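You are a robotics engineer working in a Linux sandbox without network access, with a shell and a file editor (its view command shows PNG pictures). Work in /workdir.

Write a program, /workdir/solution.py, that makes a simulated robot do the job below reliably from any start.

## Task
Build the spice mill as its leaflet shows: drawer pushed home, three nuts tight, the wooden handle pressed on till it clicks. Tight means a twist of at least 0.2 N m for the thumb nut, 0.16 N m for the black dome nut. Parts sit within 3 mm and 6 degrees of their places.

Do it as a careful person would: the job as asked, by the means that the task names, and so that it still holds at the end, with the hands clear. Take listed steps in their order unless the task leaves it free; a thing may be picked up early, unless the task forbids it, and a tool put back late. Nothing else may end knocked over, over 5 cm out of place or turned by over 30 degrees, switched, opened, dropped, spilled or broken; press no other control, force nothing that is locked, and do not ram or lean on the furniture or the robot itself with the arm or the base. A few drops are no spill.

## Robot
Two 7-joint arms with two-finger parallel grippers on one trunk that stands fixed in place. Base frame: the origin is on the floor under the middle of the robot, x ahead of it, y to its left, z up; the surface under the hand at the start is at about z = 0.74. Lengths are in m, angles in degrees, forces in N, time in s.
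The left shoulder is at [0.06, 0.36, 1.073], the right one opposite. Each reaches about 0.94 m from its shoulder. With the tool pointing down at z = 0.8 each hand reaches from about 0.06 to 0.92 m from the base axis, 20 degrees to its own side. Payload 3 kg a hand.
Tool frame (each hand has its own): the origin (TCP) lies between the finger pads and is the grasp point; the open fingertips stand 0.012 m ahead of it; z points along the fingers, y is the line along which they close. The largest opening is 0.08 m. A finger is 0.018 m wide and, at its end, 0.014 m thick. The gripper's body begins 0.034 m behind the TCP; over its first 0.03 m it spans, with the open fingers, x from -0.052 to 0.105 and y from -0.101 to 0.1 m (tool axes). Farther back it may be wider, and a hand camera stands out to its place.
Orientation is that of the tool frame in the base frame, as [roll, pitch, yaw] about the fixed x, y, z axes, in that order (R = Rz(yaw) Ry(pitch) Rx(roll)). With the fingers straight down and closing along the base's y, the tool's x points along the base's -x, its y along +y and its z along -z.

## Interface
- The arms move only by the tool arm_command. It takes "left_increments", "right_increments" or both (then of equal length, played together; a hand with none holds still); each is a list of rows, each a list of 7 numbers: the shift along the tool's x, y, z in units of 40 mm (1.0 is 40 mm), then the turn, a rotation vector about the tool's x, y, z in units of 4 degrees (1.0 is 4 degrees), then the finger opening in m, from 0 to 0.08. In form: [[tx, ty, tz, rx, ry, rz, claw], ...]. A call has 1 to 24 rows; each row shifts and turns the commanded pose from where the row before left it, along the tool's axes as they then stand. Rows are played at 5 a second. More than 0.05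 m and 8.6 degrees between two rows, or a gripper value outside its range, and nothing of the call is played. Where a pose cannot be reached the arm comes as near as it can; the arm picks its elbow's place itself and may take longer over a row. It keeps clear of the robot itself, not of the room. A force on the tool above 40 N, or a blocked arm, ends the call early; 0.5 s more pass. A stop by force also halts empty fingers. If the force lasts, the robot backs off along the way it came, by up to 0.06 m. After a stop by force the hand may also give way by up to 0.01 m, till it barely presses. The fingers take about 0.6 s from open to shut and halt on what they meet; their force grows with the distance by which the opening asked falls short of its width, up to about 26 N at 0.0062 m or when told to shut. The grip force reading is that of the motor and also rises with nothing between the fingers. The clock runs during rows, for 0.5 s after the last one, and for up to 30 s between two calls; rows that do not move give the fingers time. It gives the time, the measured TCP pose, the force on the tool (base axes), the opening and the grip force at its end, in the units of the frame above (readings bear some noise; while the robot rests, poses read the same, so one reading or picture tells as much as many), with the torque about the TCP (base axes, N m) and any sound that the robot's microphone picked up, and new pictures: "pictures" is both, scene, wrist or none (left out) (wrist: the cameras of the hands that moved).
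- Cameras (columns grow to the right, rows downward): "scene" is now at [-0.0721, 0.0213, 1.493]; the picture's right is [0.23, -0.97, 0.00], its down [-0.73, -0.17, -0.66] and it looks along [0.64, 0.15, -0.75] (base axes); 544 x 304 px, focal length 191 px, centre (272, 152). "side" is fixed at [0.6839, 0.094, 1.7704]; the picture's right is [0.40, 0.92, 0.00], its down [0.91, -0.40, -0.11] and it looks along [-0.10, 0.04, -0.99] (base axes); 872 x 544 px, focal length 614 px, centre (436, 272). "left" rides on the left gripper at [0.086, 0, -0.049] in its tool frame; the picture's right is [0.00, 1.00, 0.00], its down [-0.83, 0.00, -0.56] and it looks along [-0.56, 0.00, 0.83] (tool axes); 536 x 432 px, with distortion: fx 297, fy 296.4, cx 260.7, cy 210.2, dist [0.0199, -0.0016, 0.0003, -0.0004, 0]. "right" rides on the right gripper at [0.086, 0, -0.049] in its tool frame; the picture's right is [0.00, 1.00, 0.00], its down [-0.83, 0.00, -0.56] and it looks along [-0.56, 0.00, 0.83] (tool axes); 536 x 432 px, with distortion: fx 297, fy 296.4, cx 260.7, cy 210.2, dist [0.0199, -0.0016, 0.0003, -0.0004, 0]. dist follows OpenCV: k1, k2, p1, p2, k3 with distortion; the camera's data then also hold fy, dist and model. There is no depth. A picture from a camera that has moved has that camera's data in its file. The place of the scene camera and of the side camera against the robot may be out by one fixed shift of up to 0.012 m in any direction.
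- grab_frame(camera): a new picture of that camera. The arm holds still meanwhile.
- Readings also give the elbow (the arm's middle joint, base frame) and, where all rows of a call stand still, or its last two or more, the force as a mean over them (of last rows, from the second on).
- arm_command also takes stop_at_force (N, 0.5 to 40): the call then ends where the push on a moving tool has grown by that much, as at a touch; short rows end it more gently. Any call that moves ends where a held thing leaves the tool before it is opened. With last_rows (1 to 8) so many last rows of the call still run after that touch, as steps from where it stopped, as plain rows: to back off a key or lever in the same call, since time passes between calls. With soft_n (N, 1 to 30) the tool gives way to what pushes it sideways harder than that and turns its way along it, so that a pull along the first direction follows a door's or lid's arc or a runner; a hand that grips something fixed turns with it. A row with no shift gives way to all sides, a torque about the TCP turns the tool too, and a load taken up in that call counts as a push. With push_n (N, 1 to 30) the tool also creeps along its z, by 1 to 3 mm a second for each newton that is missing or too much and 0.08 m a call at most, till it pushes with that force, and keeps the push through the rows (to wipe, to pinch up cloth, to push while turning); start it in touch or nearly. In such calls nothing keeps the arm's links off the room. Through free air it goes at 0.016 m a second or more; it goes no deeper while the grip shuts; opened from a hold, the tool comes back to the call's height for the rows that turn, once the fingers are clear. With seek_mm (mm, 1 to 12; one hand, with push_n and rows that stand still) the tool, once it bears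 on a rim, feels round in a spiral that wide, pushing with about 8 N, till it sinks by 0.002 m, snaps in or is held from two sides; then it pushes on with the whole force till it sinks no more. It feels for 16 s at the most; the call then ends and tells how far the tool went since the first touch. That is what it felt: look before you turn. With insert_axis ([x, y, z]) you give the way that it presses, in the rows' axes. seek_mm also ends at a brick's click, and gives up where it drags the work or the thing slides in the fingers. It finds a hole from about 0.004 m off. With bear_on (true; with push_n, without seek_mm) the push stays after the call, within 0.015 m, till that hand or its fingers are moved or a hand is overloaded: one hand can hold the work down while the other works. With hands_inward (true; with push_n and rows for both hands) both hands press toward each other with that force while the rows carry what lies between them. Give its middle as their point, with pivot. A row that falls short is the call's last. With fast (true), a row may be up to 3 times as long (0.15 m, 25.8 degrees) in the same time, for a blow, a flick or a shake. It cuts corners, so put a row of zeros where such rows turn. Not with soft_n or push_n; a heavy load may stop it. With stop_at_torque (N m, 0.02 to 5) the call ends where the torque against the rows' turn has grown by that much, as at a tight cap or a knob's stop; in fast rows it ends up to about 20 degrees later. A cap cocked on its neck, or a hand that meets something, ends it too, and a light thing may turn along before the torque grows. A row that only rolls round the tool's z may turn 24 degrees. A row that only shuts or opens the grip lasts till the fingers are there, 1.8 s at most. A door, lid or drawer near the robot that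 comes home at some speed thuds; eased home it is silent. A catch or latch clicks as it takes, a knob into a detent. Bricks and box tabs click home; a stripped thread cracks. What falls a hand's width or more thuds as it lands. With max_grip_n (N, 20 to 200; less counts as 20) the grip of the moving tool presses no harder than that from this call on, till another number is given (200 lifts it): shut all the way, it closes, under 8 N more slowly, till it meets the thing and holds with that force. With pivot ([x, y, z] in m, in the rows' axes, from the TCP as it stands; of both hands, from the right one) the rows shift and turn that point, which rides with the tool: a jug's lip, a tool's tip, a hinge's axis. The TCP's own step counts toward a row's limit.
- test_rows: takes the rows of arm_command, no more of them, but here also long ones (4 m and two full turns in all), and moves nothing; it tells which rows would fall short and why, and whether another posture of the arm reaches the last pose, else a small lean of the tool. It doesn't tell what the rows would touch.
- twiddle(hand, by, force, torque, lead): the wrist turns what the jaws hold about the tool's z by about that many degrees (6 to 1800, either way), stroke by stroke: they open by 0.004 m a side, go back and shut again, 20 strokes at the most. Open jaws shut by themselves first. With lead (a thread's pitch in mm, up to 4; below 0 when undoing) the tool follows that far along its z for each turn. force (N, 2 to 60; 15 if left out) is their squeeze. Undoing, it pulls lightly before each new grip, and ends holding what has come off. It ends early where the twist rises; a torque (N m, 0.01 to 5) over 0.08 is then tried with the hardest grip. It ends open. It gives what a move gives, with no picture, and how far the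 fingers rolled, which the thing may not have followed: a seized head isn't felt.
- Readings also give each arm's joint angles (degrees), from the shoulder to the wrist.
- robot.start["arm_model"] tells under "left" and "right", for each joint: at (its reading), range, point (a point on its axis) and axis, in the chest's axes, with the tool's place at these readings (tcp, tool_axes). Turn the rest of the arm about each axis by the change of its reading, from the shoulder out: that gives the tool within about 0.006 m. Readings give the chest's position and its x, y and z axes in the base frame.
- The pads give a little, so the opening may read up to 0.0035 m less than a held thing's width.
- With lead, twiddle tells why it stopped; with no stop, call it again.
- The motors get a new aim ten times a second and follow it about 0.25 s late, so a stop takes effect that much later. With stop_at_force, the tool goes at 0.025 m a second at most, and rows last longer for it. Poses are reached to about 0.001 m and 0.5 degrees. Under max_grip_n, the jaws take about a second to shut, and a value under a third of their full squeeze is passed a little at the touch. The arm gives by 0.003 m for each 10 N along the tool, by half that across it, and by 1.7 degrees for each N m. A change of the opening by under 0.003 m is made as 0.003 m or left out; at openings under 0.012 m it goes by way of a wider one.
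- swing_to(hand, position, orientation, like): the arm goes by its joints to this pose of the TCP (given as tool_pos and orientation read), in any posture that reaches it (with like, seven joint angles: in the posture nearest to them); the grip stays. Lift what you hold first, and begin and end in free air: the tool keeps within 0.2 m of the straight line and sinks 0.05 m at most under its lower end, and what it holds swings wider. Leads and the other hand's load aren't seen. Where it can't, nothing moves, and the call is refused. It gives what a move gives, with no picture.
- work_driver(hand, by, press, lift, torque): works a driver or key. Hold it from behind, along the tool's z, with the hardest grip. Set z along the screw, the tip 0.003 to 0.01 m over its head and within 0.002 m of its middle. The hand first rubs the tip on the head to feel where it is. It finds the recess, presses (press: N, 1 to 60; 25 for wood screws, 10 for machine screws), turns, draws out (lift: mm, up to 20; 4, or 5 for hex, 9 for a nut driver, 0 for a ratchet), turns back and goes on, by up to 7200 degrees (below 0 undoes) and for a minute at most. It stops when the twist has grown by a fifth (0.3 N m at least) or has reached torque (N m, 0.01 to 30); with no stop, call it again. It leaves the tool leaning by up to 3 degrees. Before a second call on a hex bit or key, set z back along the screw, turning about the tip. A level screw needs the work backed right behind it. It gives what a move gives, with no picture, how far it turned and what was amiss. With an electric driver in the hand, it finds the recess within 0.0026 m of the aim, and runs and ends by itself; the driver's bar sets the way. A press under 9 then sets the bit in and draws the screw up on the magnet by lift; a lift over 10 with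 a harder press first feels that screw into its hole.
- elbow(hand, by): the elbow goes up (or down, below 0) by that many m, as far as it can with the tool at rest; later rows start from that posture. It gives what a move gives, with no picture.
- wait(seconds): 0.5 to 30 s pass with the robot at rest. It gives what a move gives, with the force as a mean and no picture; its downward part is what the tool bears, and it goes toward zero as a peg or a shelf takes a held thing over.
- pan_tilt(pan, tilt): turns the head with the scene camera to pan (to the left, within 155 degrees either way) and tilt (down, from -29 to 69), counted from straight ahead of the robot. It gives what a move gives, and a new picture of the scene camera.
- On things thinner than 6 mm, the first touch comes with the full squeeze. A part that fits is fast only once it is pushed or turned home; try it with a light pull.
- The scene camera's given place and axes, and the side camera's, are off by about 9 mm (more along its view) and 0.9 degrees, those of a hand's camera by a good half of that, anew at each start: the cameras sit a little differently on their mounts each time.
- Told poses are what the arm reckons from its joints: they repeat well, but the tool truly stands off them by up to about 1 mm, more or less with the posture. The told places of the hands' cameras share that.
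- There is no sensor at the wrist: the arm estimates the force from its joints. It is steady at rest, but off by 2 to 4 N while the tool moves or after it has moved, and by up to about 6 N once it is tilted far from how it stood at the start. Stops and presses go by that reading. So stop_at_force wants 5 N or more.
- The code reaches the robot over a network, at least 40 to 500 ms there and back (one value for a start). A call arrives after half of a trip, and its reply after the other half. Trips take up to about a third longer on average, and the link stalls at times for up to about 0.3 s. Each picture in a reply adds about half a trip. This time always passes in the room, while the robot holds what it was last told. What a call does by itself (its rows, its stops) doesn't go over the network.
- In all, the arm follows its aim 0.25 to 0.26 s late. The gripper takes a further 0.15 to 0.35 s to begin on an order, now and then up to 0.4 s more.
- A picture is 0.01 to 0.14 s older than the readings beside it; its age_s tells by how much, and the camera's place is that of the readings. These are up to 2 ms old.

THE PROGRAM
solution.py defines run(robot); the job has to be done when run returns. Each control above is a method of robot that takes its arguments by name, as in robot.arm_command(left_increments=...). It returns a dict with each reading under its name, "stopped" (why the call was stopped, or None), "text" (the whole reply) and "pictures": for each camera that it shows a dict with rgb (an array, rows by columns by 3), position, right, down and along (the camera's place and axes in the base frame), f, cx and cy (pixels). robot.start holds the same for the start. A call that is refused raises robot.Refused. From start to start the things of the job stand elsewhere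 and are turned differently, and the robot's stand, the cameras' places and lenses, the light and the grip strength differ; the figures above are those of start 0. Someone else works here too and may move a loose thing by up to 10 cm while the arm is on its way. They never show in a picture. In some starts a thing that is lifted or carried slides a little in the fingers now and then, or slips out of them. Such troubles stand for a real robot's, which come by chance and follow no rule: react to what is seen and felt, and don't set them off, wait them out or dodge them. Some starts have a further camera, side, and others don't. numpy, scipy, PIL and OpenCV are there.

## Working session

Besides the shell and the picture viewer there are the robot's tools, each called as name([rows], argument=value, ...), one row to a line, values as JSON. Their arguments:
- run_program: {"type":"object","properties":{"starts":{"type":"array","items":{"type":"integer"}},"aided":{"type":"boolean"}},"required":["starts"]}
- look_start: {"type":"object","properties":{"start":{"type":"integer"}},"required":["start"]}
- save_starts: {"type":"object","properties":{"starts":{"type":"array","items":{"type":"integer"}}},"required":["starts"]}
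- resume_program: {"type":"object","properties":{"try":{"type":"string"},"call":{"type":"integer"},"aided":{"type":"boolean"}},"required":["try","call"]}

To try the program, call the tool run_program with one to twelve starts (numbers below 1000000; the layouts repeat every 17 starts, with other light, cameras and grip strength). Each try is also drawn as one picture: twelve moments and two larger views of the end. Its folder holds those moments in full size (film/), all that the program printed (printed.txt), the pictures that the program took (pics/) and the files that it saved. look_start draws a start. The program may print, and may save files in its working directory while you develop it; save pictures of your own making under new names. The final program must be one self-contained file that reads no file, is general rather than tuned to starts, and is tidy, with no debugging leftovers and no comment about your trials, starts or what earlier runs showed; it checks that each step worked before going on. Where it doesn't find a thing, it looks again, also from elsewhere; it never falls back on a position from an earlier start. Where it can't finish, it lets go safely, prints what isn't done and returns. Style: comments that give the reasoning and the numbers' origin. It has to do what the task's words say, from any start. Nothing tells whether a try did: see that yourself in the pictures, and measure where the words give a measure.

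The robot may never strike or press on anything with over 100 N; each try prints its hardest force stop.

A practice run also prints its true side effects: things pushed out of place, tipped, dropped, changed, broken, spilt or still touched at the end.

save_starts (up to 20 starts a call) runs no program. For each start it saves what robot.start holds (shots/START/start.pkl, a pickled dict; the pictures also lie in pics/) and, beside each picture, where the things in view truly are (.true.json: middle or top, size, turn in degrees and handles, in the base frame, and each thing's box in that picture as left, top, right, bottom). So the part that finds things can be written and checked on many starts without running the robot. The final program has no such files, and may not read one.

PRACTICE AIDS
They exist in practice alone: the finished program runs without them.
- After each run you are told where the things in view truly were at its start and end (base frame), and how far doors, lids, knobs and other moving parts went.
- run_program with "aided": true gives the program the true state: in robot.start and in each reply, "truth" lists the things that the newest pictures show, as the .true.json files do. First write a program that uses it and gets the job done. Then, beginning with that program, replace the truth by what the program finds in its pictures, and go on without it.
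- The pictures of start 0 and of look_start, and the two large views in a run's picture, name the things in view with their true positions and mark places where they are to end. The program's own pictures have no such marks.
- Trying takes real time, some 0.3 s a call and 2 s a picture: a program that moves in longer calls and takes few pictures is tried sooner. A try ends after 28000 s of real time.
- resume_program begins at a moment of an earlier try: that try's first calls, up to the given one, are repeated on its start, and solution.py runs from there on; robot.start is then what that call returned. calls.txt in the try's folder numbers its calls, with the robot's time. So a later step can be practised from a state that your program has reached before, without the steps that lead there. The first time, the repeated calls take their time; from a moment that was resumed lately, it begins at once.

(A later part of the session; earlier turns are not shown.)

```bash
cd /workdir && cat src/a_head.py src/b_geom.py src/c_shape.py src/d_parts.py
```

```text
"""Builds the spice mill in the twelve steps of its leaflet.

The hand cameras survey the table, which calibrates them, shows the parts and
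gives a map of all else that stands there.  Each part is then looked at from
close by, gripped, measured in the fingers, lowered onto the mill by feel and
looked at again.  A step that fails is begun anew from a fresh look.
"""
from functools import cached_property, lru_cache, wraps
from itertools import product

import cv2
import numpy as np
from numpy.linalg import inv, norm
from scipy.optimize import least_squares
from scipy.spatial.transform import Rotation

MM = 0.001
TABLE = 0.74   # as the task gives it; the survey measures it anew


class Trouble(Exception):
    """A step went otherwise than planned."""


class Refusal(Trouble):
    """The robot would not make a move."""


# ---------------------------------------------------------------------------
# Poses are 4 x 4 matrices; lengths are in m and angles in degrees.
# ---------------------------------------------------------------------------

def turn(axis, angle):
    """Rotation about the axis 0, 1 or 2; an array of angles gives a stack."""
    a = np.radians(angle)
    i, j = (axis + 1) % 3, (axis + 2) % 3
    T = np.tile(np.eye(4), np.shape(a) + (1, 1))
    T[..., i, i] = T[..., j, j] = np.cos(a)
    T[..., j, i] = np.sin(a)
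    T[..., i, j] = -np.sin(a)
    return T


def rx(angle):
    return turn(0, angle)


def ry(angle):
    return turn(1, angle)


def rz(angle):
    return turn(2, angle)


def shift(x=0.0, y=0.0, z=0.0):
    T = np.eye(4)
    T[:3, 3] = x, y, z
    return T


def mm(x=0.0, y=0.0, z=0.0):
    return shift(x * MM, y * MM, z * MM)


def pose(position, rotation):
    T = shift(*position)
    T[:3, :3] = rotation
    return T


def twist(v):
    """The pose of a shift v[:3] with a rotation vector v[3:] (radians)."""
    T = np.tile(np.eye(4), v.shape[:-1] + (1, 1))
    T[..., :3, :3], T[..., :3, 3] = Rotation.from_rotvec(v[..., 3:]).as_matrix(), v[..., :3]
    return T


def apply(T, points):
    return points @ np.swapaxes(T[..., :3, :3], -1, -2) + T[..., None, :3, 3]


def rotvec(T):
    return Rotation.from_matrix(T[:3, :3]).as_rotvec()


def angle_of(T):
    return np.degrees(norm(rotvec(T)))


def yaw_of(T):
    return np.degrees(np.arctan2(T[1, 0], T[0, 0]))


def tilt_of(T):
    return np.degrees(np.arccos(np.clip(T[2, 2], -1, 1)))


def apart(A, B):
    return norm(A[:3, 3] - B[:3, 3])


def wrap(angle, period=360):
    return (angle + period / 2) % period - period / 2


def unit(v):
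    return v / np.maximum(norm(v, axis=-1, keepdims=True), 1e-12)


def between(A, B, share):
    """The pose part of the way from A to B, straight and turning evenly."""
    T = A @ twist(np.r_[0, 0, 0, share * rotvec(inv(A) @ B)])
    T[:3, 3] = A[:3, 3] + share * (B[:3, 3] - A[:3, 3])
    return T


def steps_to(A, B, step):
    """Poses after A up to B, at most `step` and 5 degrees apart."""
    count = 1 + int(max(apart(A, B) / step, angle_of(inv(A) @ B) / 5))
    return [between(A, B, (k + 1) / count) for k in range(count)]


DOWN = ry(180)   # fingers down, closing along y, camera on the robot's side
# ---------------------------------------------------------------------------
# Shapes.  They are written in mm and serve both for finding a thing in a
# picture (edges, colours) and for keeping clear of it (distances).
# ---------------------------------------------------------------------------

def spread(a, b, step):
    """Evenly spaced points along the line from a to b."""
    n = max(1, int(round(norm(np.subtract(b, a)) / step)))
    return a + np.multiply.outer((np.arange(n) + 0.5) / n, np.subtract(b, a))


# Mean and spread of each material's log brightness, log red to green and log
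# blue to green, all against the table's, as the hand cameras show them.
COLOURS = {
    "wood": ((-0.1, 0.06, -0.1), (0.45, 0.035, 0.06)),
    "walnut": ((-0.75, 0.1, 0.03), (0.3, 0.05, 0.1)),
    "black": ((-1.05, -0.22, 0.36), (0.4, 0.07, 0.11)),
    "iron": ((-0.85, -0.14, 0.22), (0.5, 0.06, 0.11)),
    "steel": ((-0.3, -0.07, 0.19), (0.4, 0.06, 0.08)),
    "brass": ((-0.75, 0.12, -0.68), (0.5, 0.09, 0.28)),
    "copper": ((-1.0, 0.45, -0.33), (0.6, 0.18, 0.2)),
    "red": ((-0.8, 0.85, 0.16), (0.4, 0.28, 0.14)),
    "white": ((0.45, -0.08, 0.12), (0.2, 0.04, 0.06)),
}
BARE = (-0.2, 0, 0), (0.5, 0.025, 0.045)   # the same for the table itself


class Box:
    def __init__(self, x, y, z, colour="black"):
        self.low, self.high = np.array([x, y, z], float).T * MM
        self.colour = colour

    def distance(self, p):
        d = np.maximum(self.low - p, p - self.high)
        return norm(np.maximum(d, 0), axis=-1) + np.minimum(d.max(-1), 0)

    def edges(self, step):
        """Rows of a point and the edge's direction there."""
        rows = []
        for axis in range(3):
            for side in product((False, True), repeat=2):
                a = np.where(np.insert(side, axis, False), self.high, self.low)
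                b = np.where(np.insert(side, axis, True), self.high, self.low)
                rows += [np.r_[p, unit(b - a)] for p in spread(a, b, step)]
        return np.array(rows)

    def skin(self, step):
        """Rows of a point and the outward normal."""
        rows = []
        for axis, out in product(range(3), (-1, 1)):
            ticks = [spread([a], [b], step)[:, 0] for a, b in zip(self.low, self.high)]
            ticks[axis] = [self.high[axis] if out > 0 else self.low[axis]]
            rows += [np.r_[p, out * np.eye(3)[axis]] for p in product(*ticks)]
        return np.array(rows)


class Lathe:
    """A closed (radius, height) outline, counter-clockwise, turned about z."""

    def __init__(self, outline, colour=None, at=np.eye(4)):
        self.corners = np.array(outline, float) * MM
        self.sides = np.roll(self.corners, -1, 0) - self.corners
        self.normals = unit(np.c_[self.sides[:, 1], np.zeros(len(outline)), -self.sides[:, 0]])
        self.sharp = (self.normals * np.roll(self.normals, 1, 0)).sum(1) < np.cos(np.radians(34))
        self.colour, self.at = colour, at
        r, z = self.corners[:, 0].max(), self.corners[:, 1]
        hull = apply(at, np.array(list(product((-r, r), (-r, r), (z.min(), z.max())))))
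        self.low, self.high = hull.min(0), hull.max(0)

    def distance(self, p):
        p = (p - self.at[:3, 3]) @ self.at[:3, :3]
        r, z = np.hypot(p[..., 0], p[..., 1]), p[..., 2]
        nearest, inside = np.full(r.shape, np.inf), np.zeros(r.shape, bool)
        for (r0, z0), (dr, dz) in zip(self.corners, self.sides):
            if r0 == 0 and dr == 0:
                continue
            t = np.clip(((r - r0) * dr + (z - z0) * dz) / (dr * dr + dz * dz), 0, 1)
            nearest = np.minimum(nearest, np.hypot(r - r0 - t * dr, z - z0 - t * dz))
            if dz:
                inside ^= ((z > z0) != (z > z0 + dz)) & (r < r0 + (z - z0) * dr / dz)
        return np.where(inside, -nearest, nearest)

    def ring(self, r, z, direction, count):
        R = (self.at @ rz((np.arange(count) + 0.5) * 360 / count))[:, :3]
        return np.c_[R @ [r, 0, z, 1], R @ np.r_[direction, 0]]

    def edges(self, step):
        return np.vstack([self.ring(r, z, [0, 1, 0], max(16, int(2 * np.pi * r / step)))
                          for r, z in self.corners[self.sharp] if r > 0])

    def bands(self, step):
        """Radius, height and outward normal along the outline."""
        return [(r, z, normal) for corner, side, normal in zip(self.corners, self.sides, self.normals)
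                for r, z in spread(corner, corner + side, step) if r > 0]

    def skin(self, step):
        return np.vstack([self.ring(r, z, normal, max(4, int(2 * np.pi * r / step))) for r, z, normal in self.bands(step)])

    def curved(self, step):
        """The skin every 6 degrees, both round the axis and across the soft corners."""
        soft = [(*self.corners[k], unit(normal)) for k in np.flatnonzero(~self.sharp)
                for normal in spread(self.normals[k - 1], self.normals[k], np.radians(6))]
        return np.vstack([self.ring(r, z, normal, 60) for r, z, normal in self.bands(step) + soft if abs(normal[2]) < 0.99])


def rod(radius, z0, z1, colour=None, at=np.eye(4)):
    return Lathe([(0, z0), (radius, z0), (radius, z1), (0, z1)], colour, at)


def tube(bore, radius, z0, z1, colour):
    return Lathe([(bore, z0), (radius, z0), (radius, z1), (bore, z1)], colour)


class Shape:
    """Solids less cuts, with sample points on the edges and on the skin."""

    def __init__(self, solids, cuts=(), step=2):
        self.solids, self.cuts, self.step = solids, cuts, step * MM
        self.matt = [s for s in solids if s.colour]   # a mirror has no colour, and its edges do not show
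        self.low = np.min([s.low for s in solids], 0)
        self.high = np.max([s.high for s in solids], 0)
        self.middle, self.radius = (self.low + self.high) / 2, norm(self.high - self.low) / 2

    def distance(self, p, within=0.03):
        """Signed distance of points; all that is farther reads as `within`."""
        d = np.full(p.shape[:-1], within)
        for solid in self.solids:
            near = ((p > solid.low - within) & (p < solid.high + within)).all(-1)
            if near.any():
                d[near] = np.minimum(d[near], solid.distance(p[near]))
        for cut in self.cuts:
            near = ((p > cut.low) & (p < cut.high)).all(-1)
            if near.any():
                d[near] = np.maximum(d[near], -cut.distance(p[near]))
        return d

    @cached_property
    def edges(self):
        """Of the eight points round a real edge, an odd number of pairs is solid."""
        rows = np.vstack([s.edges(self.step) for s in [*self.matt, *self.cuts]])
        u = unit(np.cross(rows[:, 3:], [0.31, 0.53, 0.79]))
        v = np.cross(rows[:, 3:], u)
        a = np.radians(np.arange(0, 360, 7.5))[:, None, None]
        solid = (self.distance(rows[:, :3] + 0.2 * MM * (np.cos(a) * u + np.sin(a) * v), MM) < 0).mean(0)
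        return rows[(solid > 0.05) & (solid < 0.95) & (np.abs(solid - 0.5) > 0.06)]

    def exposed(self, rows):
        out = 0.2 * MM * rows[:, 3:6]
        return (self.distance(rows[:, :3] + out, MM) > 0) & (self.distance(rows[:, :3] - out, MM) < 0)

    @cached_property
    def curved(self):
        """Points and normals all round the curved faces, for their outlines."""
        rows = np.vstack([s.curved(self.step) for s in self.matt if isinstance(s, Lathe)] + [np.zeros((0, 6))])
        return rows[self.exposed(rows)]

    @cached_property
    def skin(self):
        """Rows of a point, its normal and the number of its colour."""
        rows = np.vstack([np.insert(s.skin(2 * self.step), 6, [*COLOURS, None].index(s.colour), 1) for s in self.solids])
        return rows[self.exposed(rows)]

    @cached_property
    def dust(self):
        """Points that lie thick enough on the solids to leave no cell of a map out."""
        rows = np.vstack([s.skin(1.3 * MM) for s in self.solids])
        return np.vstack([rows[self.distance(rows[:, :3], MM) < 0.1 * MM, :3], self.edges[:, :3]])
# ---------------------------------------------------------------------------
# The kit.  Sizes were measured in close pictures of the parts.  Each origin
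# is the middle of the underside; the case's +x is its open end.
# ---------------------------------------------------------------------------

CASE = Shape([Box((-78, 78), (-55, 55), (0, 12), "black"), Box((-72, 72), (-47.5, 47.5), (12, 50), "walnut"),
              Box((-78, 78), (-55, 55), (50, 64), "walnut")]
             + [Lathe([(0, 64), (6, 64), (6, 105), (3, 105), (3, 124), (0, 124)], "steel", mm(x)) for x in (-64, 64)],
             [Box((-40, 90), (-28, 28), (12, 50)), rod(23.4, 56, 64), rod(4.3, 50, 56)], step=3)
DRAWER = Shape([Box((-63.5, 38), (-27.5, 27.5), (0, 35.5), "wood"), Box((38, 44.4), (-27.5, 27.5), (0, 35.5), "walnut"),
                Lathe([(0, 44.4), (4, 44.4), (4, 55.5), (8.5, 55.5), (8.5, 64.5), (0, 64.5)], "brass",
                      mm(z=17.7) @ ry(90))],
               [Box((-60, 34.5), (-24, 24), (3, 35.5))], step=3)
RING = Shape([tube(17.2, 22.7, 0, 21, "iron")])
SPINDLE = Shape([Lathe([(0, 0), (4, 0), (4, 8), (15.6, 8), (8.2, 25), (0, 25)], "iron"), rod(4, 25, 82, "steel"),
                 Box((-3, 3), (-3, 3), (82, 91), "steel"), rod(3, 91, 103.5, "steel")])
HOPPER = Shape([Lathe([(23.5, 0), (29, 0), (29, 14), (46, 38), (46, 40), (43, 40), (22, 15), (22, 13)], "copper")], step=3)
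BAR = Shape([Box((-76, 76), (-11, 11), (0, 8), "black")], [rod(4.6, 0, 8), rod(3.9, 0, 8, at=mm(-64)), rod(3.9, 0, 8, at=mm(64))])
NUT = Shape([Lathe([(4, 0), (7.3, 0), (7.3, 5.2), (12.9, 5.2), (12.9, 15), (4, 15)], "brass")])
WASHER = Shape([tube(5, 13, 0, 4, "white")])
COLLAR = Shape([tube(4.7, 12.3, 0, 15, None), tube(4.7, 12.3, 15, 15.5, "steel")])
CRANK = Shape([Box((-12, 12), (-12, 12), (0, 10), "red"), Box((12, 91), (-7, 7), (0, 4), "red"), rod(3, 4, 22, "steel", mm(83.5))],
              [Box((-3.4, 3.4), (-3.4, 3.4), (0, 10))])
DOME = Shape([Lathe([(3, 0), (12.7, 0), (12.7, 12), (11.5, 16.5), (9.5, 18.5), (6.5, 20.5), (3.5, 21.6), (0, 22), (0, 15), (3, 15)], "black")])
HANDLE = Shape([Lathe([(2.8, 0), (9, 0), (9, 18.5), (14, 22.65), (14, 31), (13.4, 33), (12.3, 34.5), (10.5, 35.5), (0, 36), (0, 20), (2.8, 20)], "wood")])
REST = Shape([Box((-35, -25), (-80, 80), (0, 14), "wood"), Box((25, 35), (-80, 80), (0, 14), "wood"), Box((-25, 25), (-7, 7), (0, 7), "wood")], step=3)
HOLDER = Shape([Box((-25, 25), (-25, 25), (0, 18), "wood")], [rod(5, 0, 18)], step=3)


def lying(shape, height, roll=0.0, pitch=0.0):
    """The pose of a shape that is rolled and pitched, with its middle so many mm above the table."""
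    return mm(z=height) @ ry(pitch) @ rx(roll) @ shift(*-shape.middle)


def on_side(a, b):
    """The pose of a round part that lies on two (radius, height) points of its outline, the first at the origin."""
    return ry(np.degrees(np.arctan2(b[1] - a[1], b[0] - a[0]))) @ mm(-a[0], 0, -a[1])


class Grasp:
    """The tool's pose in a part's frame, and the part's width there in mm.
    A grasp that is not `firm` serves only to move the part about on the table."""

    def __init__(self, pose, width, cost=0.0, firm=True):
        self.pose, self.width, self.cost, self.firm = pose, width * MM, cost, firm
        self.opening = self.width + 10 * MM


def fingertips(tip, lean=0, x=0, spin=0):
    """The tool with its fingertips' lowest corner `tip` mm up.  A positive lean lifts the camera."""
    a = np.radians(lean)
    return mm(x, 0, tip + 12 * np.cos(a) + 9 * abs(np.sin(a))) @ rz(spin) @ ry(lean) @ DOWN


def pinches(width, tip, leans=(0, 15, -15, 28, 40, 50), x=0, spins=(0,), cost=0, firm=True):
    return [Grasp(fingertips(tip, lean, x, spin), width, cost + (lean / 25) ** 2, firm) for lean in leans for spin in spins]


def side_pinches(rest, width, x, slants=((50, 0), (40, 0), (-21, 180), (25, 0), (0, 0), (0, 180), (25, 180))):
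    """Pinches of a part that lies on its side.  To stand it up, the hand has to lean both there and on the mill."""
    return [Grasp(inv(rest) @ fingertips(1.5, lean, x, spin), width, 6 + rank / 2) for rank, (lean, spin) in enumerate(slants)]


def pin_pinches():
    """The crank's pin between the fingertips, which may lean to either side of the crank by as much as it has rolled over."""
    return [Grasp(mm(83.5, 0, 5 + 9 * abs(np.sin(np.radians(lean)))) @ rz(spin) @ ry(lean) @ DOWN @ mm(z=-12), 6, 3 + abs(lean) / 50, False)
            for lean in (0, 19, -19, 38, 52) for spin in (90, 270)]


class Kind:
    """`period` is the turn after which a part looks the same (0 if it is round).  `rests` are the ways it may
    lie about, and `tumbles` further ones after a mishap.  A find needs the `least` evidence,
    which is about half of what such a part shows in a survey."""

    def __init__(self, name, shape, period, grasps=(), rests=(np.eye(4),), tumbles=(), count=1, least=0.3):
        self.name, self.shape, self.period, self.count, self.least = name, shape, period, count, least
        self.grasps = sorted(grasps, key=lambda grasp: grasp.cost)
        self.rests, self.tumbles = ([shift(*-apply(T, shape.middle[None])[0, :2]) @ T for T in poses] for poses in (rests, tumbles))
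        self.turns = rz(np.arange(0, 360, period or 15))


class Thing:
    def __init__(self, kind, pose):
        self.kind, self.name, self.shape, self.pose = kind, kind.name, kind.shape, pose
        self.turned = 0   # how far a nut has been screwed on

    @property
    def middle(self):
        return apply(self.pose, self.shape.middle[None])[0]

    @property
    def doubt(self):
        """How far it may be from where the finder puts it, in mm and degrees.  The crank may lean on other things."""
        heading = 3 if self.kind.period else 8 if tilt_of(self.pose) > 20 else 0
        return np.array((2, 2, 3, 8, 6, 4) if self.name == "crank" else (2, 2, 0, 0, 0, heading), float)


# Fingers stay clear of what a part sinks into or is laid on, and the palm stays above the spindle's top.
HANDLE_LIES, SPINDLE_LIES = on_side((9, 0), (14, 22.65)), on_side((15.6, 8), (3, 103.5))
NUT_LIES, DOME_LIES = on_side((12.9, 5.2), (12.9, 15)), on_side((12.7, 0), (12.7, 12))
ON_RAILS = np.eye(4), mm(z=14)
KINDS = {kind.name: kind for kind in (
    Kind("case", CASE, 180, least=0.2),
    # The hopper is wider than the jaws, so it is pinched by its wall, which slopes by 36 degrees.
    Kind("hopper", HOPPER, 0, [Grasp(mm(0, -45, 40) @ rx(36) @ rz(spin) @ DOWN, 6.5) for spin in (0, 180)],
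         tumbles=[on_side((29, 0), (46, 38))], least=0.2),
    Kind("drawer", DRAWER, 360, pinches(56, 15, (-20, -12), 34, (180,)) + pinches(56, 15, (30, 42), 34, cost=1)
         + pinches(56, 15, (0, 30), -5, (0, 180), 3) + pinches(10, 27.5, (0, 25), 39.5, (90, 270), 4, False), least=0.17),
    Kind("bar", BAR, 180, pinches(22, 1.2, (0, 15), 40, (180,)) + pinches(22, 1.2, (0, 15, 37), 40, cost=0.5), ON_RAILS),
    # A crank that has rolled over is held by its pin, or by the ends of its hub above the arm, and laid flat.
    Kind("crank", CRANK, 360, pinches(24, 2, (0, 15, -15, 28, 40)) + pinches(24, 2, spins=(180,)) + pinches(14, 1, (0, 25), 45, (0, 180), 3)
         + pin_pinches() + pinches(24, 5, (0, 20, -20, 37, -37), spins=(90, 270), cost=3, firm=False),
         [lying(CRANK, *way) for way in ((11,), (26,), (21, 0, 11), (15, 38), (15, -38), (22, 38, -8), (22, -38, -8))], least=0.26),
    # At 37 degrees a corner of the fingertip is right under the grasp point.
    Kind("washer", WASHER, 0, pinches(25.5, 1, (0, 37)), ON_RAILS),
    Kind("ring", RING, 0, pinches(45.5, 10), least=0.26),
    Kind("nut", NUT, 0, pinches(26.6, 4.5) + side_pinches(NUT_LIES, 26.6, 7), tumbles=[NUT_LIES, on_side((7.3, 0), (12.9, 5.2))], count=2),
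    Kind("spindle", SPINDLE, 0, pinches(8, 63) + side_pinches(SPINDLE_LIES, 8, 44),
         tumbles=[SPINDLE_LIES, on_side((4, 0), (15.6, 5.7))], least=0.17),
    Kind("dome", DOME, 0, pinches(25.4, 3) + side_pinches(DOME_LIES, 25.4, 12), tumbles=[DOME_LIES]),
    Kind("collar", COLLAR, 0, pinches(24.6, 4), least=0.2),
    Kind("rest", REST, 180, least=0.2),
    Kind("holder", HOLDER, 90, least=0.2),
    # The handle lies on its head and the end of its stem, so the hand leans both there and on the mill.
    Kind("handle", HANDLE, 0, [Grasp(mm(z=27) @ ry(lean) @ DOWN @ mm(z=-2.5), 28, cost)
                               for lean, cost in ((-52, 0), (52, 0.5), (-66, 1), (66, 1.5), (-38, 1), (38, 1.5), (-78, 3), (78, 3), (-105, 4), (105, 4))]
         + side_pinches(HANDLE_LIES, 38, 15.6, product((0, 25), (90, 270))), [HANDLE_LIES], [np.eye(4)], least=0.24),
)}


class Step:
    """A part's seat in the frame of what it goes `on`, the pose in which the hand lets go of it, and the way in mm
    back from there to where it is clear of the mill.  `slack` is its play when let go, in mm and degrees."""

    def __init__(self, name, seat, back, leave=np.eye(4), sweeps=((0, 0),), slack=(0.5, 0.5, 2, 0, 0, 0), on="case"):
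        self.kind, self.seat, self.leave = KINDS[name], seat, leave @ seat
        self.sweeps, self.swivel, self.slack, self.on = sweeps, np.abs(sweeps).max(), slack, on
        self.back = np.array(back if np.ndim(back) else (0, 0, back)) * MM


# The leaflet's order.  Nuts slide on till 6 mm over their seats, where the thread begins.  A sweep is the
# turn in which a part is set on and that to which it is then swivelled: the bar has two studs to meet, and
# the crank's square hole, with 15 degrees of play, must drop over the square somewhere within 77 degrees.
CRANK_SLACK = (0.5, 0.5, 1.5, 1, 4, 6)
STEPS = [
    Step("drawer", mm(30, 0, 12), (64, 0, 0), mm(48, 0, 1), slack=(3, 0.7, 0.5, 0, 0, 1)),
    Step("ring", mm(z=56), 8),
    Step("spindle", mm(z=51), 27, slack=(0.3, 0.3, 2, 1, 1, 0)),
    Step("hopper", mm(z=64), 92),
    Step("bar", mm(z=105), 51, sweeps=((0, 0), (1.3, 1.3), (-1.3, -1.3))),
    Step("nut", mm(64, 0, 113), 6.4, mm(z=5.6)),
    Step("nut", mm(-64, 0, 113), 6.4, mm(z=5.6)),
    Step("washer", mm(z=113), 43),
    Step("collar", mm(z=117), 39),
    Step("crank", mm(z=133), 23, sweeps=((-39, 38),), slack=CRANK_SLACK),
    Step("dome", mm(z=143), 7, mm(z=6)),
    Step("handle", mm(83.5, 0, 4), 16, mm(z=2), slack=(0.7, 0.7, 4, 0, 0, 0), on="crank"),
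]
```

```bash
cd /workdir && cat src/e_view.py src/e_wfit.py src/e_xfind.py
```

```text
# ---------------------------------------------------------------------------
# Pictures.
# ---------------------------------------------------------------------------

def blur(picture, sigma):
    return cv2.GaussianBlur(picture, (0, 0), sigma)


def sample(picture, pixels, method=cv2.INTER_LINEAR):
    if not pixels.size:
        return np.zeros(pixels.shape[:-1] + picture.shape[2:])
    return cv2.remap(picture, pixels.astype(np.float32), None, method)


def warp(picture, homography, shape, method=cv2.INTER_LINEAR):
    return cv2.warpPerspective(picture, homography, shape[::-1], flags=method | cv2.WARP_INVERSE_MAP)


def likeness(colour, mean, spread):
    """From 0 to 1: how much a colour is that of a material rather than the table's."""
    own, table = (1 / (1 + (((colour - np.float32(m)) / np.float32(s)) ** 2).sum(-1) ** 2 / 25)
                  for m, s in ((mean, spread), BARE))
    return own * own / (own + table)


def doubled(normals):
    x, y = np.moveaxis(normals, -1, 0)
    return np.stack([x * x - y * y, 2 * x * y], -1)


CAMERA = mm(86, 0, -49) @ ry(-34.1) @ rz(90)   # in the tool's frame, as the task gives it
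SURVEYED = (0.15, -0.6), (1.05, 0.75)   # corners of what the arms can reach and see


class Grid:
    """Square cells on the table, rows along x and columns along y."""

    def __init__(self, low, high, cell):
        self.low, self.cell = np.array(low, float), cell
        self.shape = tuple(int(n) for n in np.ceil((np.array(high) - low) / cell))

    def index(self, points):
        cells = np.rint((points[..., :2] - self.low) / self.cell).astype(np.intp)
        return np.clip(cells[..., 0], 0, self.shape[0] - 1), np.clip(cells[..., 1], 0, self.shape[1] - 1)

    def points(self, rows, columns, z=TABLE):
        return np.stack(np.broadcast_arrays(self.low[0] + rows * self.cell, self.low[1] + columns * self.cell, z), -1)


class View:
    """A hand camera's picture, freed of distortion."""

    def __init__(self, picture, arm):
        axes = np.c_[picture["right"], picture["down"], picture["along"]]
        self.arm, self.told = arm, pose(picture["position"], Rotation.from_matrix(axes).as_matrix())
        # The told centre counts from the picture's corner, not from the first pixel's middle.
        self.lens = np.array([[picture["f"], 0, picture["cx"] - 0.5],
                              [0, picture.get("fy", picture["f"]), picture["cy"] - 0.5], [0, 0, 1]])
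        rgb = np.asarray(picture["rgb"], np.float32)
        maps = cv2.initUndistortRectifyMap(self.lens, np.array(picture.get("dist", [0] * 5), float), None,
                                           self.lens, rgb.shape[1::-1], cv2.CV_32FC1)
        self.rgb = np.maximum(cv2.remap(rgb, *maps, cv2.INTER_CUBIC, borderMode=cv2.BORDER_REPLICATE), 0)
        self.clear = cv2.remap(np.ones(rgb.shape[:2], np.uint8), *maps, cv2.INTER_NEAREST)
        for box in fingers(round(arm.opening / MM)).solids:
            corners = self.project(np.array(list(product(*zip(box.low, box.high)))), inv(CAMERA @ arm.mount))
            cv2.fillConvexPoly(self.clear, cv2.convexHull(np.rint(corners).astype(np.int32)), 0)
        self.clear = cv2.erode(self.clear, np.ones((7, 7)), borderValue=0)

    @property
    def pose(self):
        return self.told @ self.arm.mount

    @property
    def eye(self):
        return self.pose[:3, 3]

    @cached_property
    def log(self):
        """Logarithms of the brightness, of red to green and of blue to green."""
        r, g, b = np.log(cv2.split(blur(self.rgb, 0.7) + 4))
        return np.dstack([(r + g + b) / 3, r - g, b - g])

    @cached_property
    def colour(self):
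        """The same against the table's, which takes out exposure, colour cast and shade."""
        colour = self.log - np.float32([0, *self.arm.cast])
        wood = norm(colour[..., 1:], axis=2) < 0.07
        colour[..., 0] -= np.median(colour[..., 0][wood] if wood.mean() > 0.02 else colour[..., 0])
        # Shade is lit by the table, so it is the warmer the darker it is.
        return colour + colour[..., :1] * np.float32([0, 0.14, -0.17])

    @cached_property
    def bare(self):
        """Pixels that have about the table's colour, in light or shade.  Some planks are warmer; paper is cooler."""
        light, red, blue = cv2.split(blur(self.colour, 2))
        return self.clear & (light > -1.5) & (np.hypot(red - 0.012, 0.6 * blue + 0.015) < 0.075 + 0.05 * np.clip(-light, 0, 1))

    @cached_property
    def ridges(self):
        """Edges as vectors of twice their normal's angle, about 1 long for faint and strong ones alike."""
        r, g, b = cv2.split(self.rgb / np.exp(np.float32([self.arm.cast[0], 0, self.arm.cast[1]])))
        light, xx, yy, xy = blur((r + g + b) / 3, 0.9), 0, 0, 0
        # Grain and shadows change the brightness alone, so a change of colour counts for more.
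        for channel, least in (light, 0.015), (blur(r - g, 1.3), 0.003), (blur(b - g, 1.3), 0.005):
            dx, dy = (cv2.Sobel(channel, -1, a, 1 - a, scale=1 / 8) for a in (1, 0))
            noise = 2 * np.median(dx * dx + dy * dy) + (least * light) ** 2
            xx, yy, xy = xx + dx * dx / noise, yy + dy * dy / noise, xy + dx * dy / noise
        return np.dstack([xx - yy, 2 * xy]) / (1.5 * blur(xx + yy, 2) + 3)[..., None]

    @cached_property
    def pattern(self):
        """Light and dark at half size, with the same contrast wherever there is any."""
        light = blur(self.log[..., 0], 1.5)[::2, ::2]
        light -= blur(light, 4)
        return light / np.sqrt(blur(light ** 2, 4) + 0.02 ** 2) * self.clear[::2, ::2]

    def shows(self, points):
        return sample(self.clear, self.project(points)[None], cv2.INTER_NEAREST)[0] > 0

    def project(self, points, into=None):
        p = apply(inv(self.pose) if into is None else into, points) @ self.lens.T
        return p[..., :2] / np.maximum(p[..., 2:], 1e-3)

    def plane(self, grid, z):
        """The homography from a grid's columns and rows at a height to the pixels."""
        return self.lens @ inv(self.pose)[:3] @ [[0, grid.cell, grid.low[0]], [grid.cell, 0, grid.low[1]], [0, 0, z], [0, 0, 1]]

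    def from_above(self, picture, grid, z=TABLE, method=cv2.INTER_LINEAR):
        """The picture as it falls on a level plane."""
        return warp(picture, self.plane(grid, z), grid.shape, method)


def calibrate(arm, views):
    """Finds how the camera sits on the hand: only then does the table's grain coincide in all views."""
    arm.cast = np.median([view.log[..., 1:] for view in views], (0, 1, 2))
    for cell, sigma in (6, 5), (4, 2.5), (2, 1), (2, 0.7):
        grid = Grid(*SURVEYED, cell * MM)
        light = [view.colour[..., 0] for view in views]
        grain = [np.tanh((blur(each, sigma) - blur(each, 3 * sigma)) / 0.15) for each in light]
        seen = np.array([view.from_above(cv2.erode(view.bare, np.ones((9, 9))), grid) for view in views], "f")
        seen *= seen.sum(0) > 1

        def misfit(mount):
            arm.mount = mount
            maps = np.array([view.from_above(each, grid) for view, each in zip(views, grain)])
            return seen * (maps - (seen * maps).sum(0) / np.maximum(seen.sum(0), 1))

        for _ in range(4):
            mount, steps = arm.mount, np.diag([0.5, 0.5, 0.5, 1.5, 1.5, 1.5]) * sigma * MM
            error = misfit(mount)
            # Patches that disagree are things of the table's colour standing on it.
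            unrest = blur((error ** 2).sum(0), 3) / (blur(seen.sum(0), 3) + 1e-6)
            weight = (seen / (1 + (unrest / np.median(unrest[seen.any(0)])) ** 2))[seen > 0]
            slopes = np.array([(misfit(mount @ twist(d)) - misfit(mount @ twist(-d)))[seen > 0] / 2 for d in steps])
            change = np.linalg.solve(slopes * weight @ slopes.T + 1e-6 * np.eye(6), -slopes * weight @ error[seen > 0])
            arm.mount = mount @ twist(change @ steps)
# ---------------------------------------------------------------------------
# Measuring: a thing's pose is changed until its edges lie on the pictures'.
# ---------------------------------------------------------------------------

def hidden(points, eye, things):
    """Which of the points the things hide from the eye."""
    covered = np.zeros(len(points), bool)
    for thing in things:
        p, e = np.split(apply(inv(thing.pose), np.vstack([points, eye])), [-1])
        way = unit(e - p) + 1e-9
        a, b = (thing.shape.low - p) / way, (thing.shape.high - p) / way
        enter, leave = np.maximum(np.minimum(a, b).max(1), 0.8 * MM), np.maximum(a, b).min(1)
        k = (enter < leave) & ~covered
        if k.any():
            depth = enter[k, None] + (leave - enter)[k, None] * np.linspace(0, 1, 32) ** 1.5
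            covered[k] = (thing.shape.distance(p[k, None] + depth[..., None] * way[k, None], 0.1 * MM) < -0.03 * MM).any(1)
    return covered


def edges_toward(thing, eye):
    """The thing's sharp edges and the rims of its curved faces: points, and steps along them."""
    curved = thing.shape.curved
    sight = unit(apply(inv(thing.pose), eye[None]) - curved[:, :3])
    along = np.cross(sight, curved[:, 3:])
    rim = np.abs((sight * curved[:, 3:]).sum(1)) < np.radians(3) * norm(along, axis=1)
    rows = np.vstack([thing.shape.edges, np.c_[curved[rim, :3], unit(along[rim])]])
    return np.c_[apply(thing.pose, rows[:, :3]), rows[:, 3:] @ thing.pose[:3, :3].T * thing.shape.step]


def skin_toward(thing, eye):
    """Points of the faces that are turned to the eye, and their colours' numbers."""
    skin = thing.shape.skin
    points = apply(thing.pose, skin[:, :3])
    facing = (unit(eye - points) * (skin[:, 3:6] @ thing.pose[:3, :3].T)).sum(1) > 0.4
    facing &= skin[:, 6] < len(COLOURS)
    return points[facing], skin[facing, 6].astype(int)


class Outline:
    """The edges of some things that a view should show."""

    def __init__(self, things, view, others):
        rows = np.vstack([edges_toward(thing, view.eye) for thing in things])
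        rows = rows[view.shows(rows[:, :3])]
        rows = rows[~hidden(rows[:, :3], view.eye, [*things, *others])]
        along = view.project(rows[:, :3] + rows[:, 3:]) - view.project(rows[:, :3])
        self.view, self.points, self.normals = view, rows[:, :3], unit(along[:, ::-1] * [1, -1])
        self.weights = np.minimum(norm(along, axis=1), 4)   # the pixels that each point stands for

    def strength(self, pixels, k=slice(None)):
        return (sample(self.view.ridges, pixels, cv2.INTER_CUBIC) * doubled(self.normals[k])).sum(-1)

    def support(self, changes):
        """The length of edge in the picture that each change of pose would explain."""
        every = 1 + len(self.points) // 150
        k = slice(None, None, every)
        return every * np.clip(self.strength(self.view.project(apply(changes, self.points[k])), k), 0, 1) @ self.weights[k]

    def offsets(self, pixels, reach):
        """How far along each normal the picture's edge lies, and how clear it is."""
        steps = np.arange(-reach, reach + 0.1, 0.25)[:, None]
        strength = self.strength(pixels + steps[..., None] * self.normals)
        best = np.argmax(strength * np.exp(-0.5 * (steps / reach) ** 2), 0)
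        peak = np.take_along_axis(strength, best[None], 0)[0]
        return steps[best, 0], np.clip(peak - 0.15, 0, 0.7) * (np.abs(steps[best, 0]) < reach)


SCATTER = np.random.default_rng(0).normal(size=(7500, 6))


def fit(things, views, doubt, others=(), frame=None):
    """Moves the things as one onto their edges.  `doubt` is how far off they may be along and
    about the axes, in mm and degrees: those of `frame`, or else level ones through their middle."""
    frame = shift(*things[0].middle) if frame is None else frame
    scale = np.r_[np.multiply(doubt[:3], MM), np.radians(doubt[3:])]
    poses, x = [thing.pose for thing in things], np.zeros(6)

    def change(x):
        return frame @ twist(x * scale) @ inv(frame)

    def outlines():
        for thing, T in zip(things, poses):
            thing.pose = change(x) @ T
        return [each for each in (Outline(things, view, others) for view in views) if len(each.points)], inv(change(x))

    seen, undo = outlines()
    if not seen:
        return
    length = sum(each.weights.sum() for each in seen)
    # A single view is a close one, where a millimetre is many pixels: it needs the most trials.
    best, count = x[None], len(SCATTER) // len(views) ** 2
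    for breadth in 1.6 if len(views) == 1 else 1, 0.4, 0.15:
        trials = np.vstack([best, np.resize(best, (count, 6)) + breadth * SCATTER[:count]])
        merit = sum(each.support(change(trials) @ undo) for each in seen) / length - 0.004 * (trials ** 2).sum(1)
        best, count = trials[np.argsort(-merit)[:1 + count // 400]], max(300, count // 3)
    x = best[0]
    seen, undo = outlines()
    for reach in 3, 2.5, 2, 1.5, 1.5:
        normal, pull = np.eye(6), -x
        nudged = change(x + np.vstack([np.zeros(6), 0.01 * np.eye(6)])) @ undo
        for each in seen:
            pixels = each.view.project(apply(nudged, each.points))
            slopes = ((pixels[1:] - pixels[0]) * each.normals).sum(-1) / 0.01
            offset, clarity = each.offsets(pixels[0], reach)
            # About ten pixels of an edge make one measurement that is good to a pixel.
            weight = each.weights * clarity / 5 / (1 + (2 * offset / reach) ** 2)
            normal, pull = normal + slopes * weight @ slopes.T, pull + slopes * weight @ offset
        x = x + np.linalg.solve(normal, pull)
    for thing, T in zip(things, poses):
        thing.pose = change(x) @ T
    first = things[0]
    if tilt_of(first.pose) < 8 and first.middle[2] - first.shape.middle[2] < TABLE + 2.5 * MM and len(things) == 1:
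        # What is all but flat on the table is flat.
        first.pose = shift(*first.middle[:2], TABLE) @ rz(yaw_of(first.pose)) @ shift(*-first.shape.middle[:2])


CONVINCING = 0.2   # parts score 0.3 to 0.8; knots, shadows and print stay under this


def evidence(things, views, others=(), trust=0.0):
    """From 0 to 1: how well the views bear out the things' edges and each of their colours.  Shade
    falsifies colours from close by, so for what is expected some of that is taken on trust."""
    edge, length, alike, count = 0, 0, np.zeros(len(COLOURS)), np.zeros(len(COLOURS))
    for view in views:
        outline = Outline(things, view, others)
        edge, length = edge + outline.support(np.eye(4)[None])[0], length + outline.weights.sum()
        points, colours = map(np.concatenate, zip(*(skin_toward(thing, view.eye) for thing in things)))
        seen = view.shows(points) & ~hidden(points, view.eye, [*things, *others])
        means, spreads = np.array(list(COLOURS.values()))[colours[seen]].swapaxes(0, 1)
        np.add.at(alike, colours[seen], likeness(sample(view.colour, view.project(points[seen])[None])[0], means, spreads))
        np.add.at(count, colours[seen], 1)
    weight = np.minimum(count, 20 * len(views))   # a small knob tells as much as a long wall
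    return edge / (length + 30) * (trust + (1 - trust) * weight @ (alike / np.maximum(count, 1)) / (weight.sum() + 1))


END_WALL = np.array(list(product([72], (-38, -10, 10, 38), (18, 24, 30)))) * MM


def openness(end, views, others):
    """Votes that the case is open at the end to which this pose's x points.  The opening shows
    the grey floor between walnut walls; the closed end is as red in the middle as at its sides."""
    points, votes = apply(end, END_WALL), 0
    for view in views:
        facing = unit(view.eye - points.mean(0)) @ end[:3, 0]
        if facing > 0.33 and view.shows(points).all() and not hidden(points, view.eye, others).any():
            red = np.median(sample(blur(view.colour, 1), view.project(points)[None])[0, :, 1].reshape(4, 3), 1)
            votes += facing * np.sign(red[[0, 3]].mean() - red[1:3].mean() - 0.18)
    return votes
# ---------------------------------------------------------------------------
# Finding.  The views are laid over each other on level planes; a thing's edges
# and colours coincide only on the plane at their own height.
# ---------------------------------------------------------------------------

def remembered(method):
    """Keeps a method's results for as long as its object lives."""
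    @wraps(method)
    def recall(self, *key):
        memory = vars(self).setdefault(method.__name__ + "_memory", {})
        if key not in memory:
            memory[key] = method(self, *key)
        return memory[key]
    return recall


def some(rows, number):
    return np.random.default_rng(0).permutation(rows)[:number]


def disc(radius):
    return (np.hypot(*np.ogrid[-int(radius):int(radius) + 1, -int(radius):int(radius) + 1]) <= radius).astype(np.uint8)


def heights(things, grid):
    """How far the things rise above the table in each cell."""
    top = np.zeros(grid.shape, np.float32)
    for thing in things:
        points = apply(thing.pose, thing.shape.dust)
        np.maximum.at(top, grid.index(points), (points[:, 2] - TABLE).astype(np.float32))
    return top


def overlap(a, b, depth=2 * MM):
    """Whether two things cannot both be where they are thought to be."""
    if norm(a.middle - b.middle) > a.shape.radius + b.shape.radius:
        return False
    small, large = sorted((a, b), key=lambda thing: thing.shape.radius)
    points = apply(inv(large.pose) @ small.pose, small.shape.skin[:, :3])
    return (large.shape.distance(points, MM) < -depth).mean() > 0.05


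def nearest_views(views, thing, number=5):
    views = [view for view in views if view.shows(thing.middle[None])[0]]
    return sorted(views, key=lambda view: norm(view.eye - thing.middle))[:number]


def template(kind, rest):
    """What shows of a part from above: its edges, its colours, a ring of table round it, and a narrow halo at half its height."""
    thing, eye = Thing(kind, rest), np.array([0, 0, 5.0])
    edges, (skin, colours) = edges_toward(thing, eye), skin_toward(thing, eye)
    edges = edges[(np.abs(unit(edges[:, 3:])[:, 2]) < 0.5) & ~hidden(edges[:, :3], eye, [thing])]
    skin = np.c_[skin, colours][~hidden(skin, eye, [thing])]
    ring = np.mgrid[-0.1:0.1:4 * MM, -0.1:0.1:4 * MM, :1].reshape(3, -1).T
    gap = norm(ring[:, None, :2] - apply(rest, kind.shape.skin[:, :3])[:, :2], axis=2).min(1)
    return (some(edges, 80), np.vstack([some(skin[skin[:, 3] == n], 24) for n in set(colours)]),
            some(ring[(gap > 7 * MM) & (gap < 16 * MM)], 32), some(ring[(gap > 5 * MM) & (gap < 9 * MM)], 32) + [0, 0, thing.middle[2]])


class Finder:
    LEVEL, WAYS, RIM = 4 * MM, 8, 56   # between planes; edge directions; cells round the grid

    def __init__(self, views, rests):
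        self.views, self.rests, self.grid = views, rests, Grid((0.2, -0.4), (1, 0.7), 2 * MM)
        self.bare = self.total([view.bare for view in views], 0) > 0.25 * self.count(0)

    @remembered
    def marks(self, view, feature):
        """Where a view shows a material, or an edge whose normal has a certain direction on the table."""
        if feature in COLOURS:
            marks = likeness(view.colour, *COLOURS[feature])
        else:
            angle = 2 * np.radians(yaw_of(view.pose) - feature * 180 / self.WAYS)
            marks = np.clip(view.ridges @ np.float32([np.cos(angle), np.sin(angle)]), 0, 1)
        return (255 * marks * view.clear).astype(np.uint8)

    def total(self, pictures, level):
        return sum(view.from_above(picture, self.grid, TABLE + level * self.LEVEL).astype(np.float32)
                   for view, picture in zip(self.views, pictures))

    @remembered
    def count(self, level):
        return self.total([view.clear for view in self.views], level) + 0.5

    @remembered
    def layer(self, level, feature):
        mean = self.total([self.marks(view, feature) for view in self.views], level) / self.count(level)
        return np.pad(mean.astype(np.uint16), self.RIM)

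    def agreement(self, points, features, layer):
        """For each cell, the mean of the features at these points round it."""
        rows, columns = self.grid.shape
        total = np.zeros(self.grid.shape, np.uint16)
        cells = np.rint(points / [self.grid.cell, self.grid.cell, self.LEVEL]).astype(int) + [self.RIM, self.RIM, 0]
        for (i, j, level), feature in zip(cells, features):
            total += layer(level, feature)[i:i + rows, j:j + columns]
        return total.astype(np.float32) / (255 * len(points))

    def guesses(self, kind, rest, covered):
        """The likeliest poses of a part in one way of lying, each with its merit and the bareness round it."""
        edges, skin, ring, halo = template(kind, rest)
        bare = np.pad(255 * np.uint16(self.bare | cv2.dilate(covered, disc(7))), self.RIM)
        period = 360 if 1 < tilt_of(rest) < 179 else kind.period or 1
        best, best_yaw, best_alone = np.zeros((3, *self.grid.shape), np.float32)
        for yaw in np.arange(0, period, np.degrees(4 * MM / kind.shape.radius)):
            T, ways = rz(yaw), np.degrees(np.arctan2(edges[:, 4], edges[:, 3])) + yaw + 90
            # What looks like a part on the leaflet, the wall or another thing has no bare table
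            # round it, and its colour goes on beyond its outline.
            alone = np.clip(3 * self.agreement(apply(T, ring), ring, lambda *_: bare) - 1.25, 0.1, 1)
            alone *= np.clip(1.5 - 2.3 * self.agreement(apply(T, halo), [kind.shape.matt[0].colour] * len(halo), self.layer), 0.1, 1)
            merit = (alone * self.agreement(apply(T, edges[:, :3]), np.rint(ways * self.WAYS / 180) % self.WAYS, self.layer)
                     * self.agreement(apply(T, skin[:, :3]), [list(COLOURS)[int(n)] for n in skin[:, 3]], self.layer))
            better = merit > best
            best[better], best_yaw[better], best_alone[better] = merit[better], yaw, alone[better]
        best[cv2.dilate(covered, disc(2)) > 0] = 0
        for _ in range(16):
            i, j = np.unravel_index(np.argmax(best), best.shape)
            yield best[i, j], best_alone[i, j], Thing(kind, shift(*self.grid.points(i, j)) @ rz(best_yaw[i, j]) @ rest)
            cv2.circle(best, (int(j), int(i)), 6, 0, -1)

    def find(self, kind, taken):
        """The candidate that the views bear out best and that is none of the things taken, or None."""
        covered, rests = np.uint8(heights(taken, self.grid) > 0), self.rests(kind)
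        guesses = sorted((guess for rest in rests for guess in self.guesses(kind, rest, covered)), key=lambda g: -g[0])
        guesses = [(alone * evidence([thing], nearest_views(self.views, thing, 3), taken), alone, thing)
                   for merit, alone, thing in guesses[:24]
                   if merit > 0.4 * guesses[0][0] and not any(overlap(thing, other, 4 * MM) for other in taken)]
        best, found = kind.least, None
        for _, alone, thing in sorted(guesses, key=lambda guess: -guess[0])[:3 + len(rests)]:
            views = nearest_views(self.views, thing)
            fit([thing], views, thing.doubt, taken)
            merit = alone * evidence([thing], views, taken)
            if merit > best and not any(overlap(thing, other) for other in taken):
                best, found = merit, thing
        return found
```

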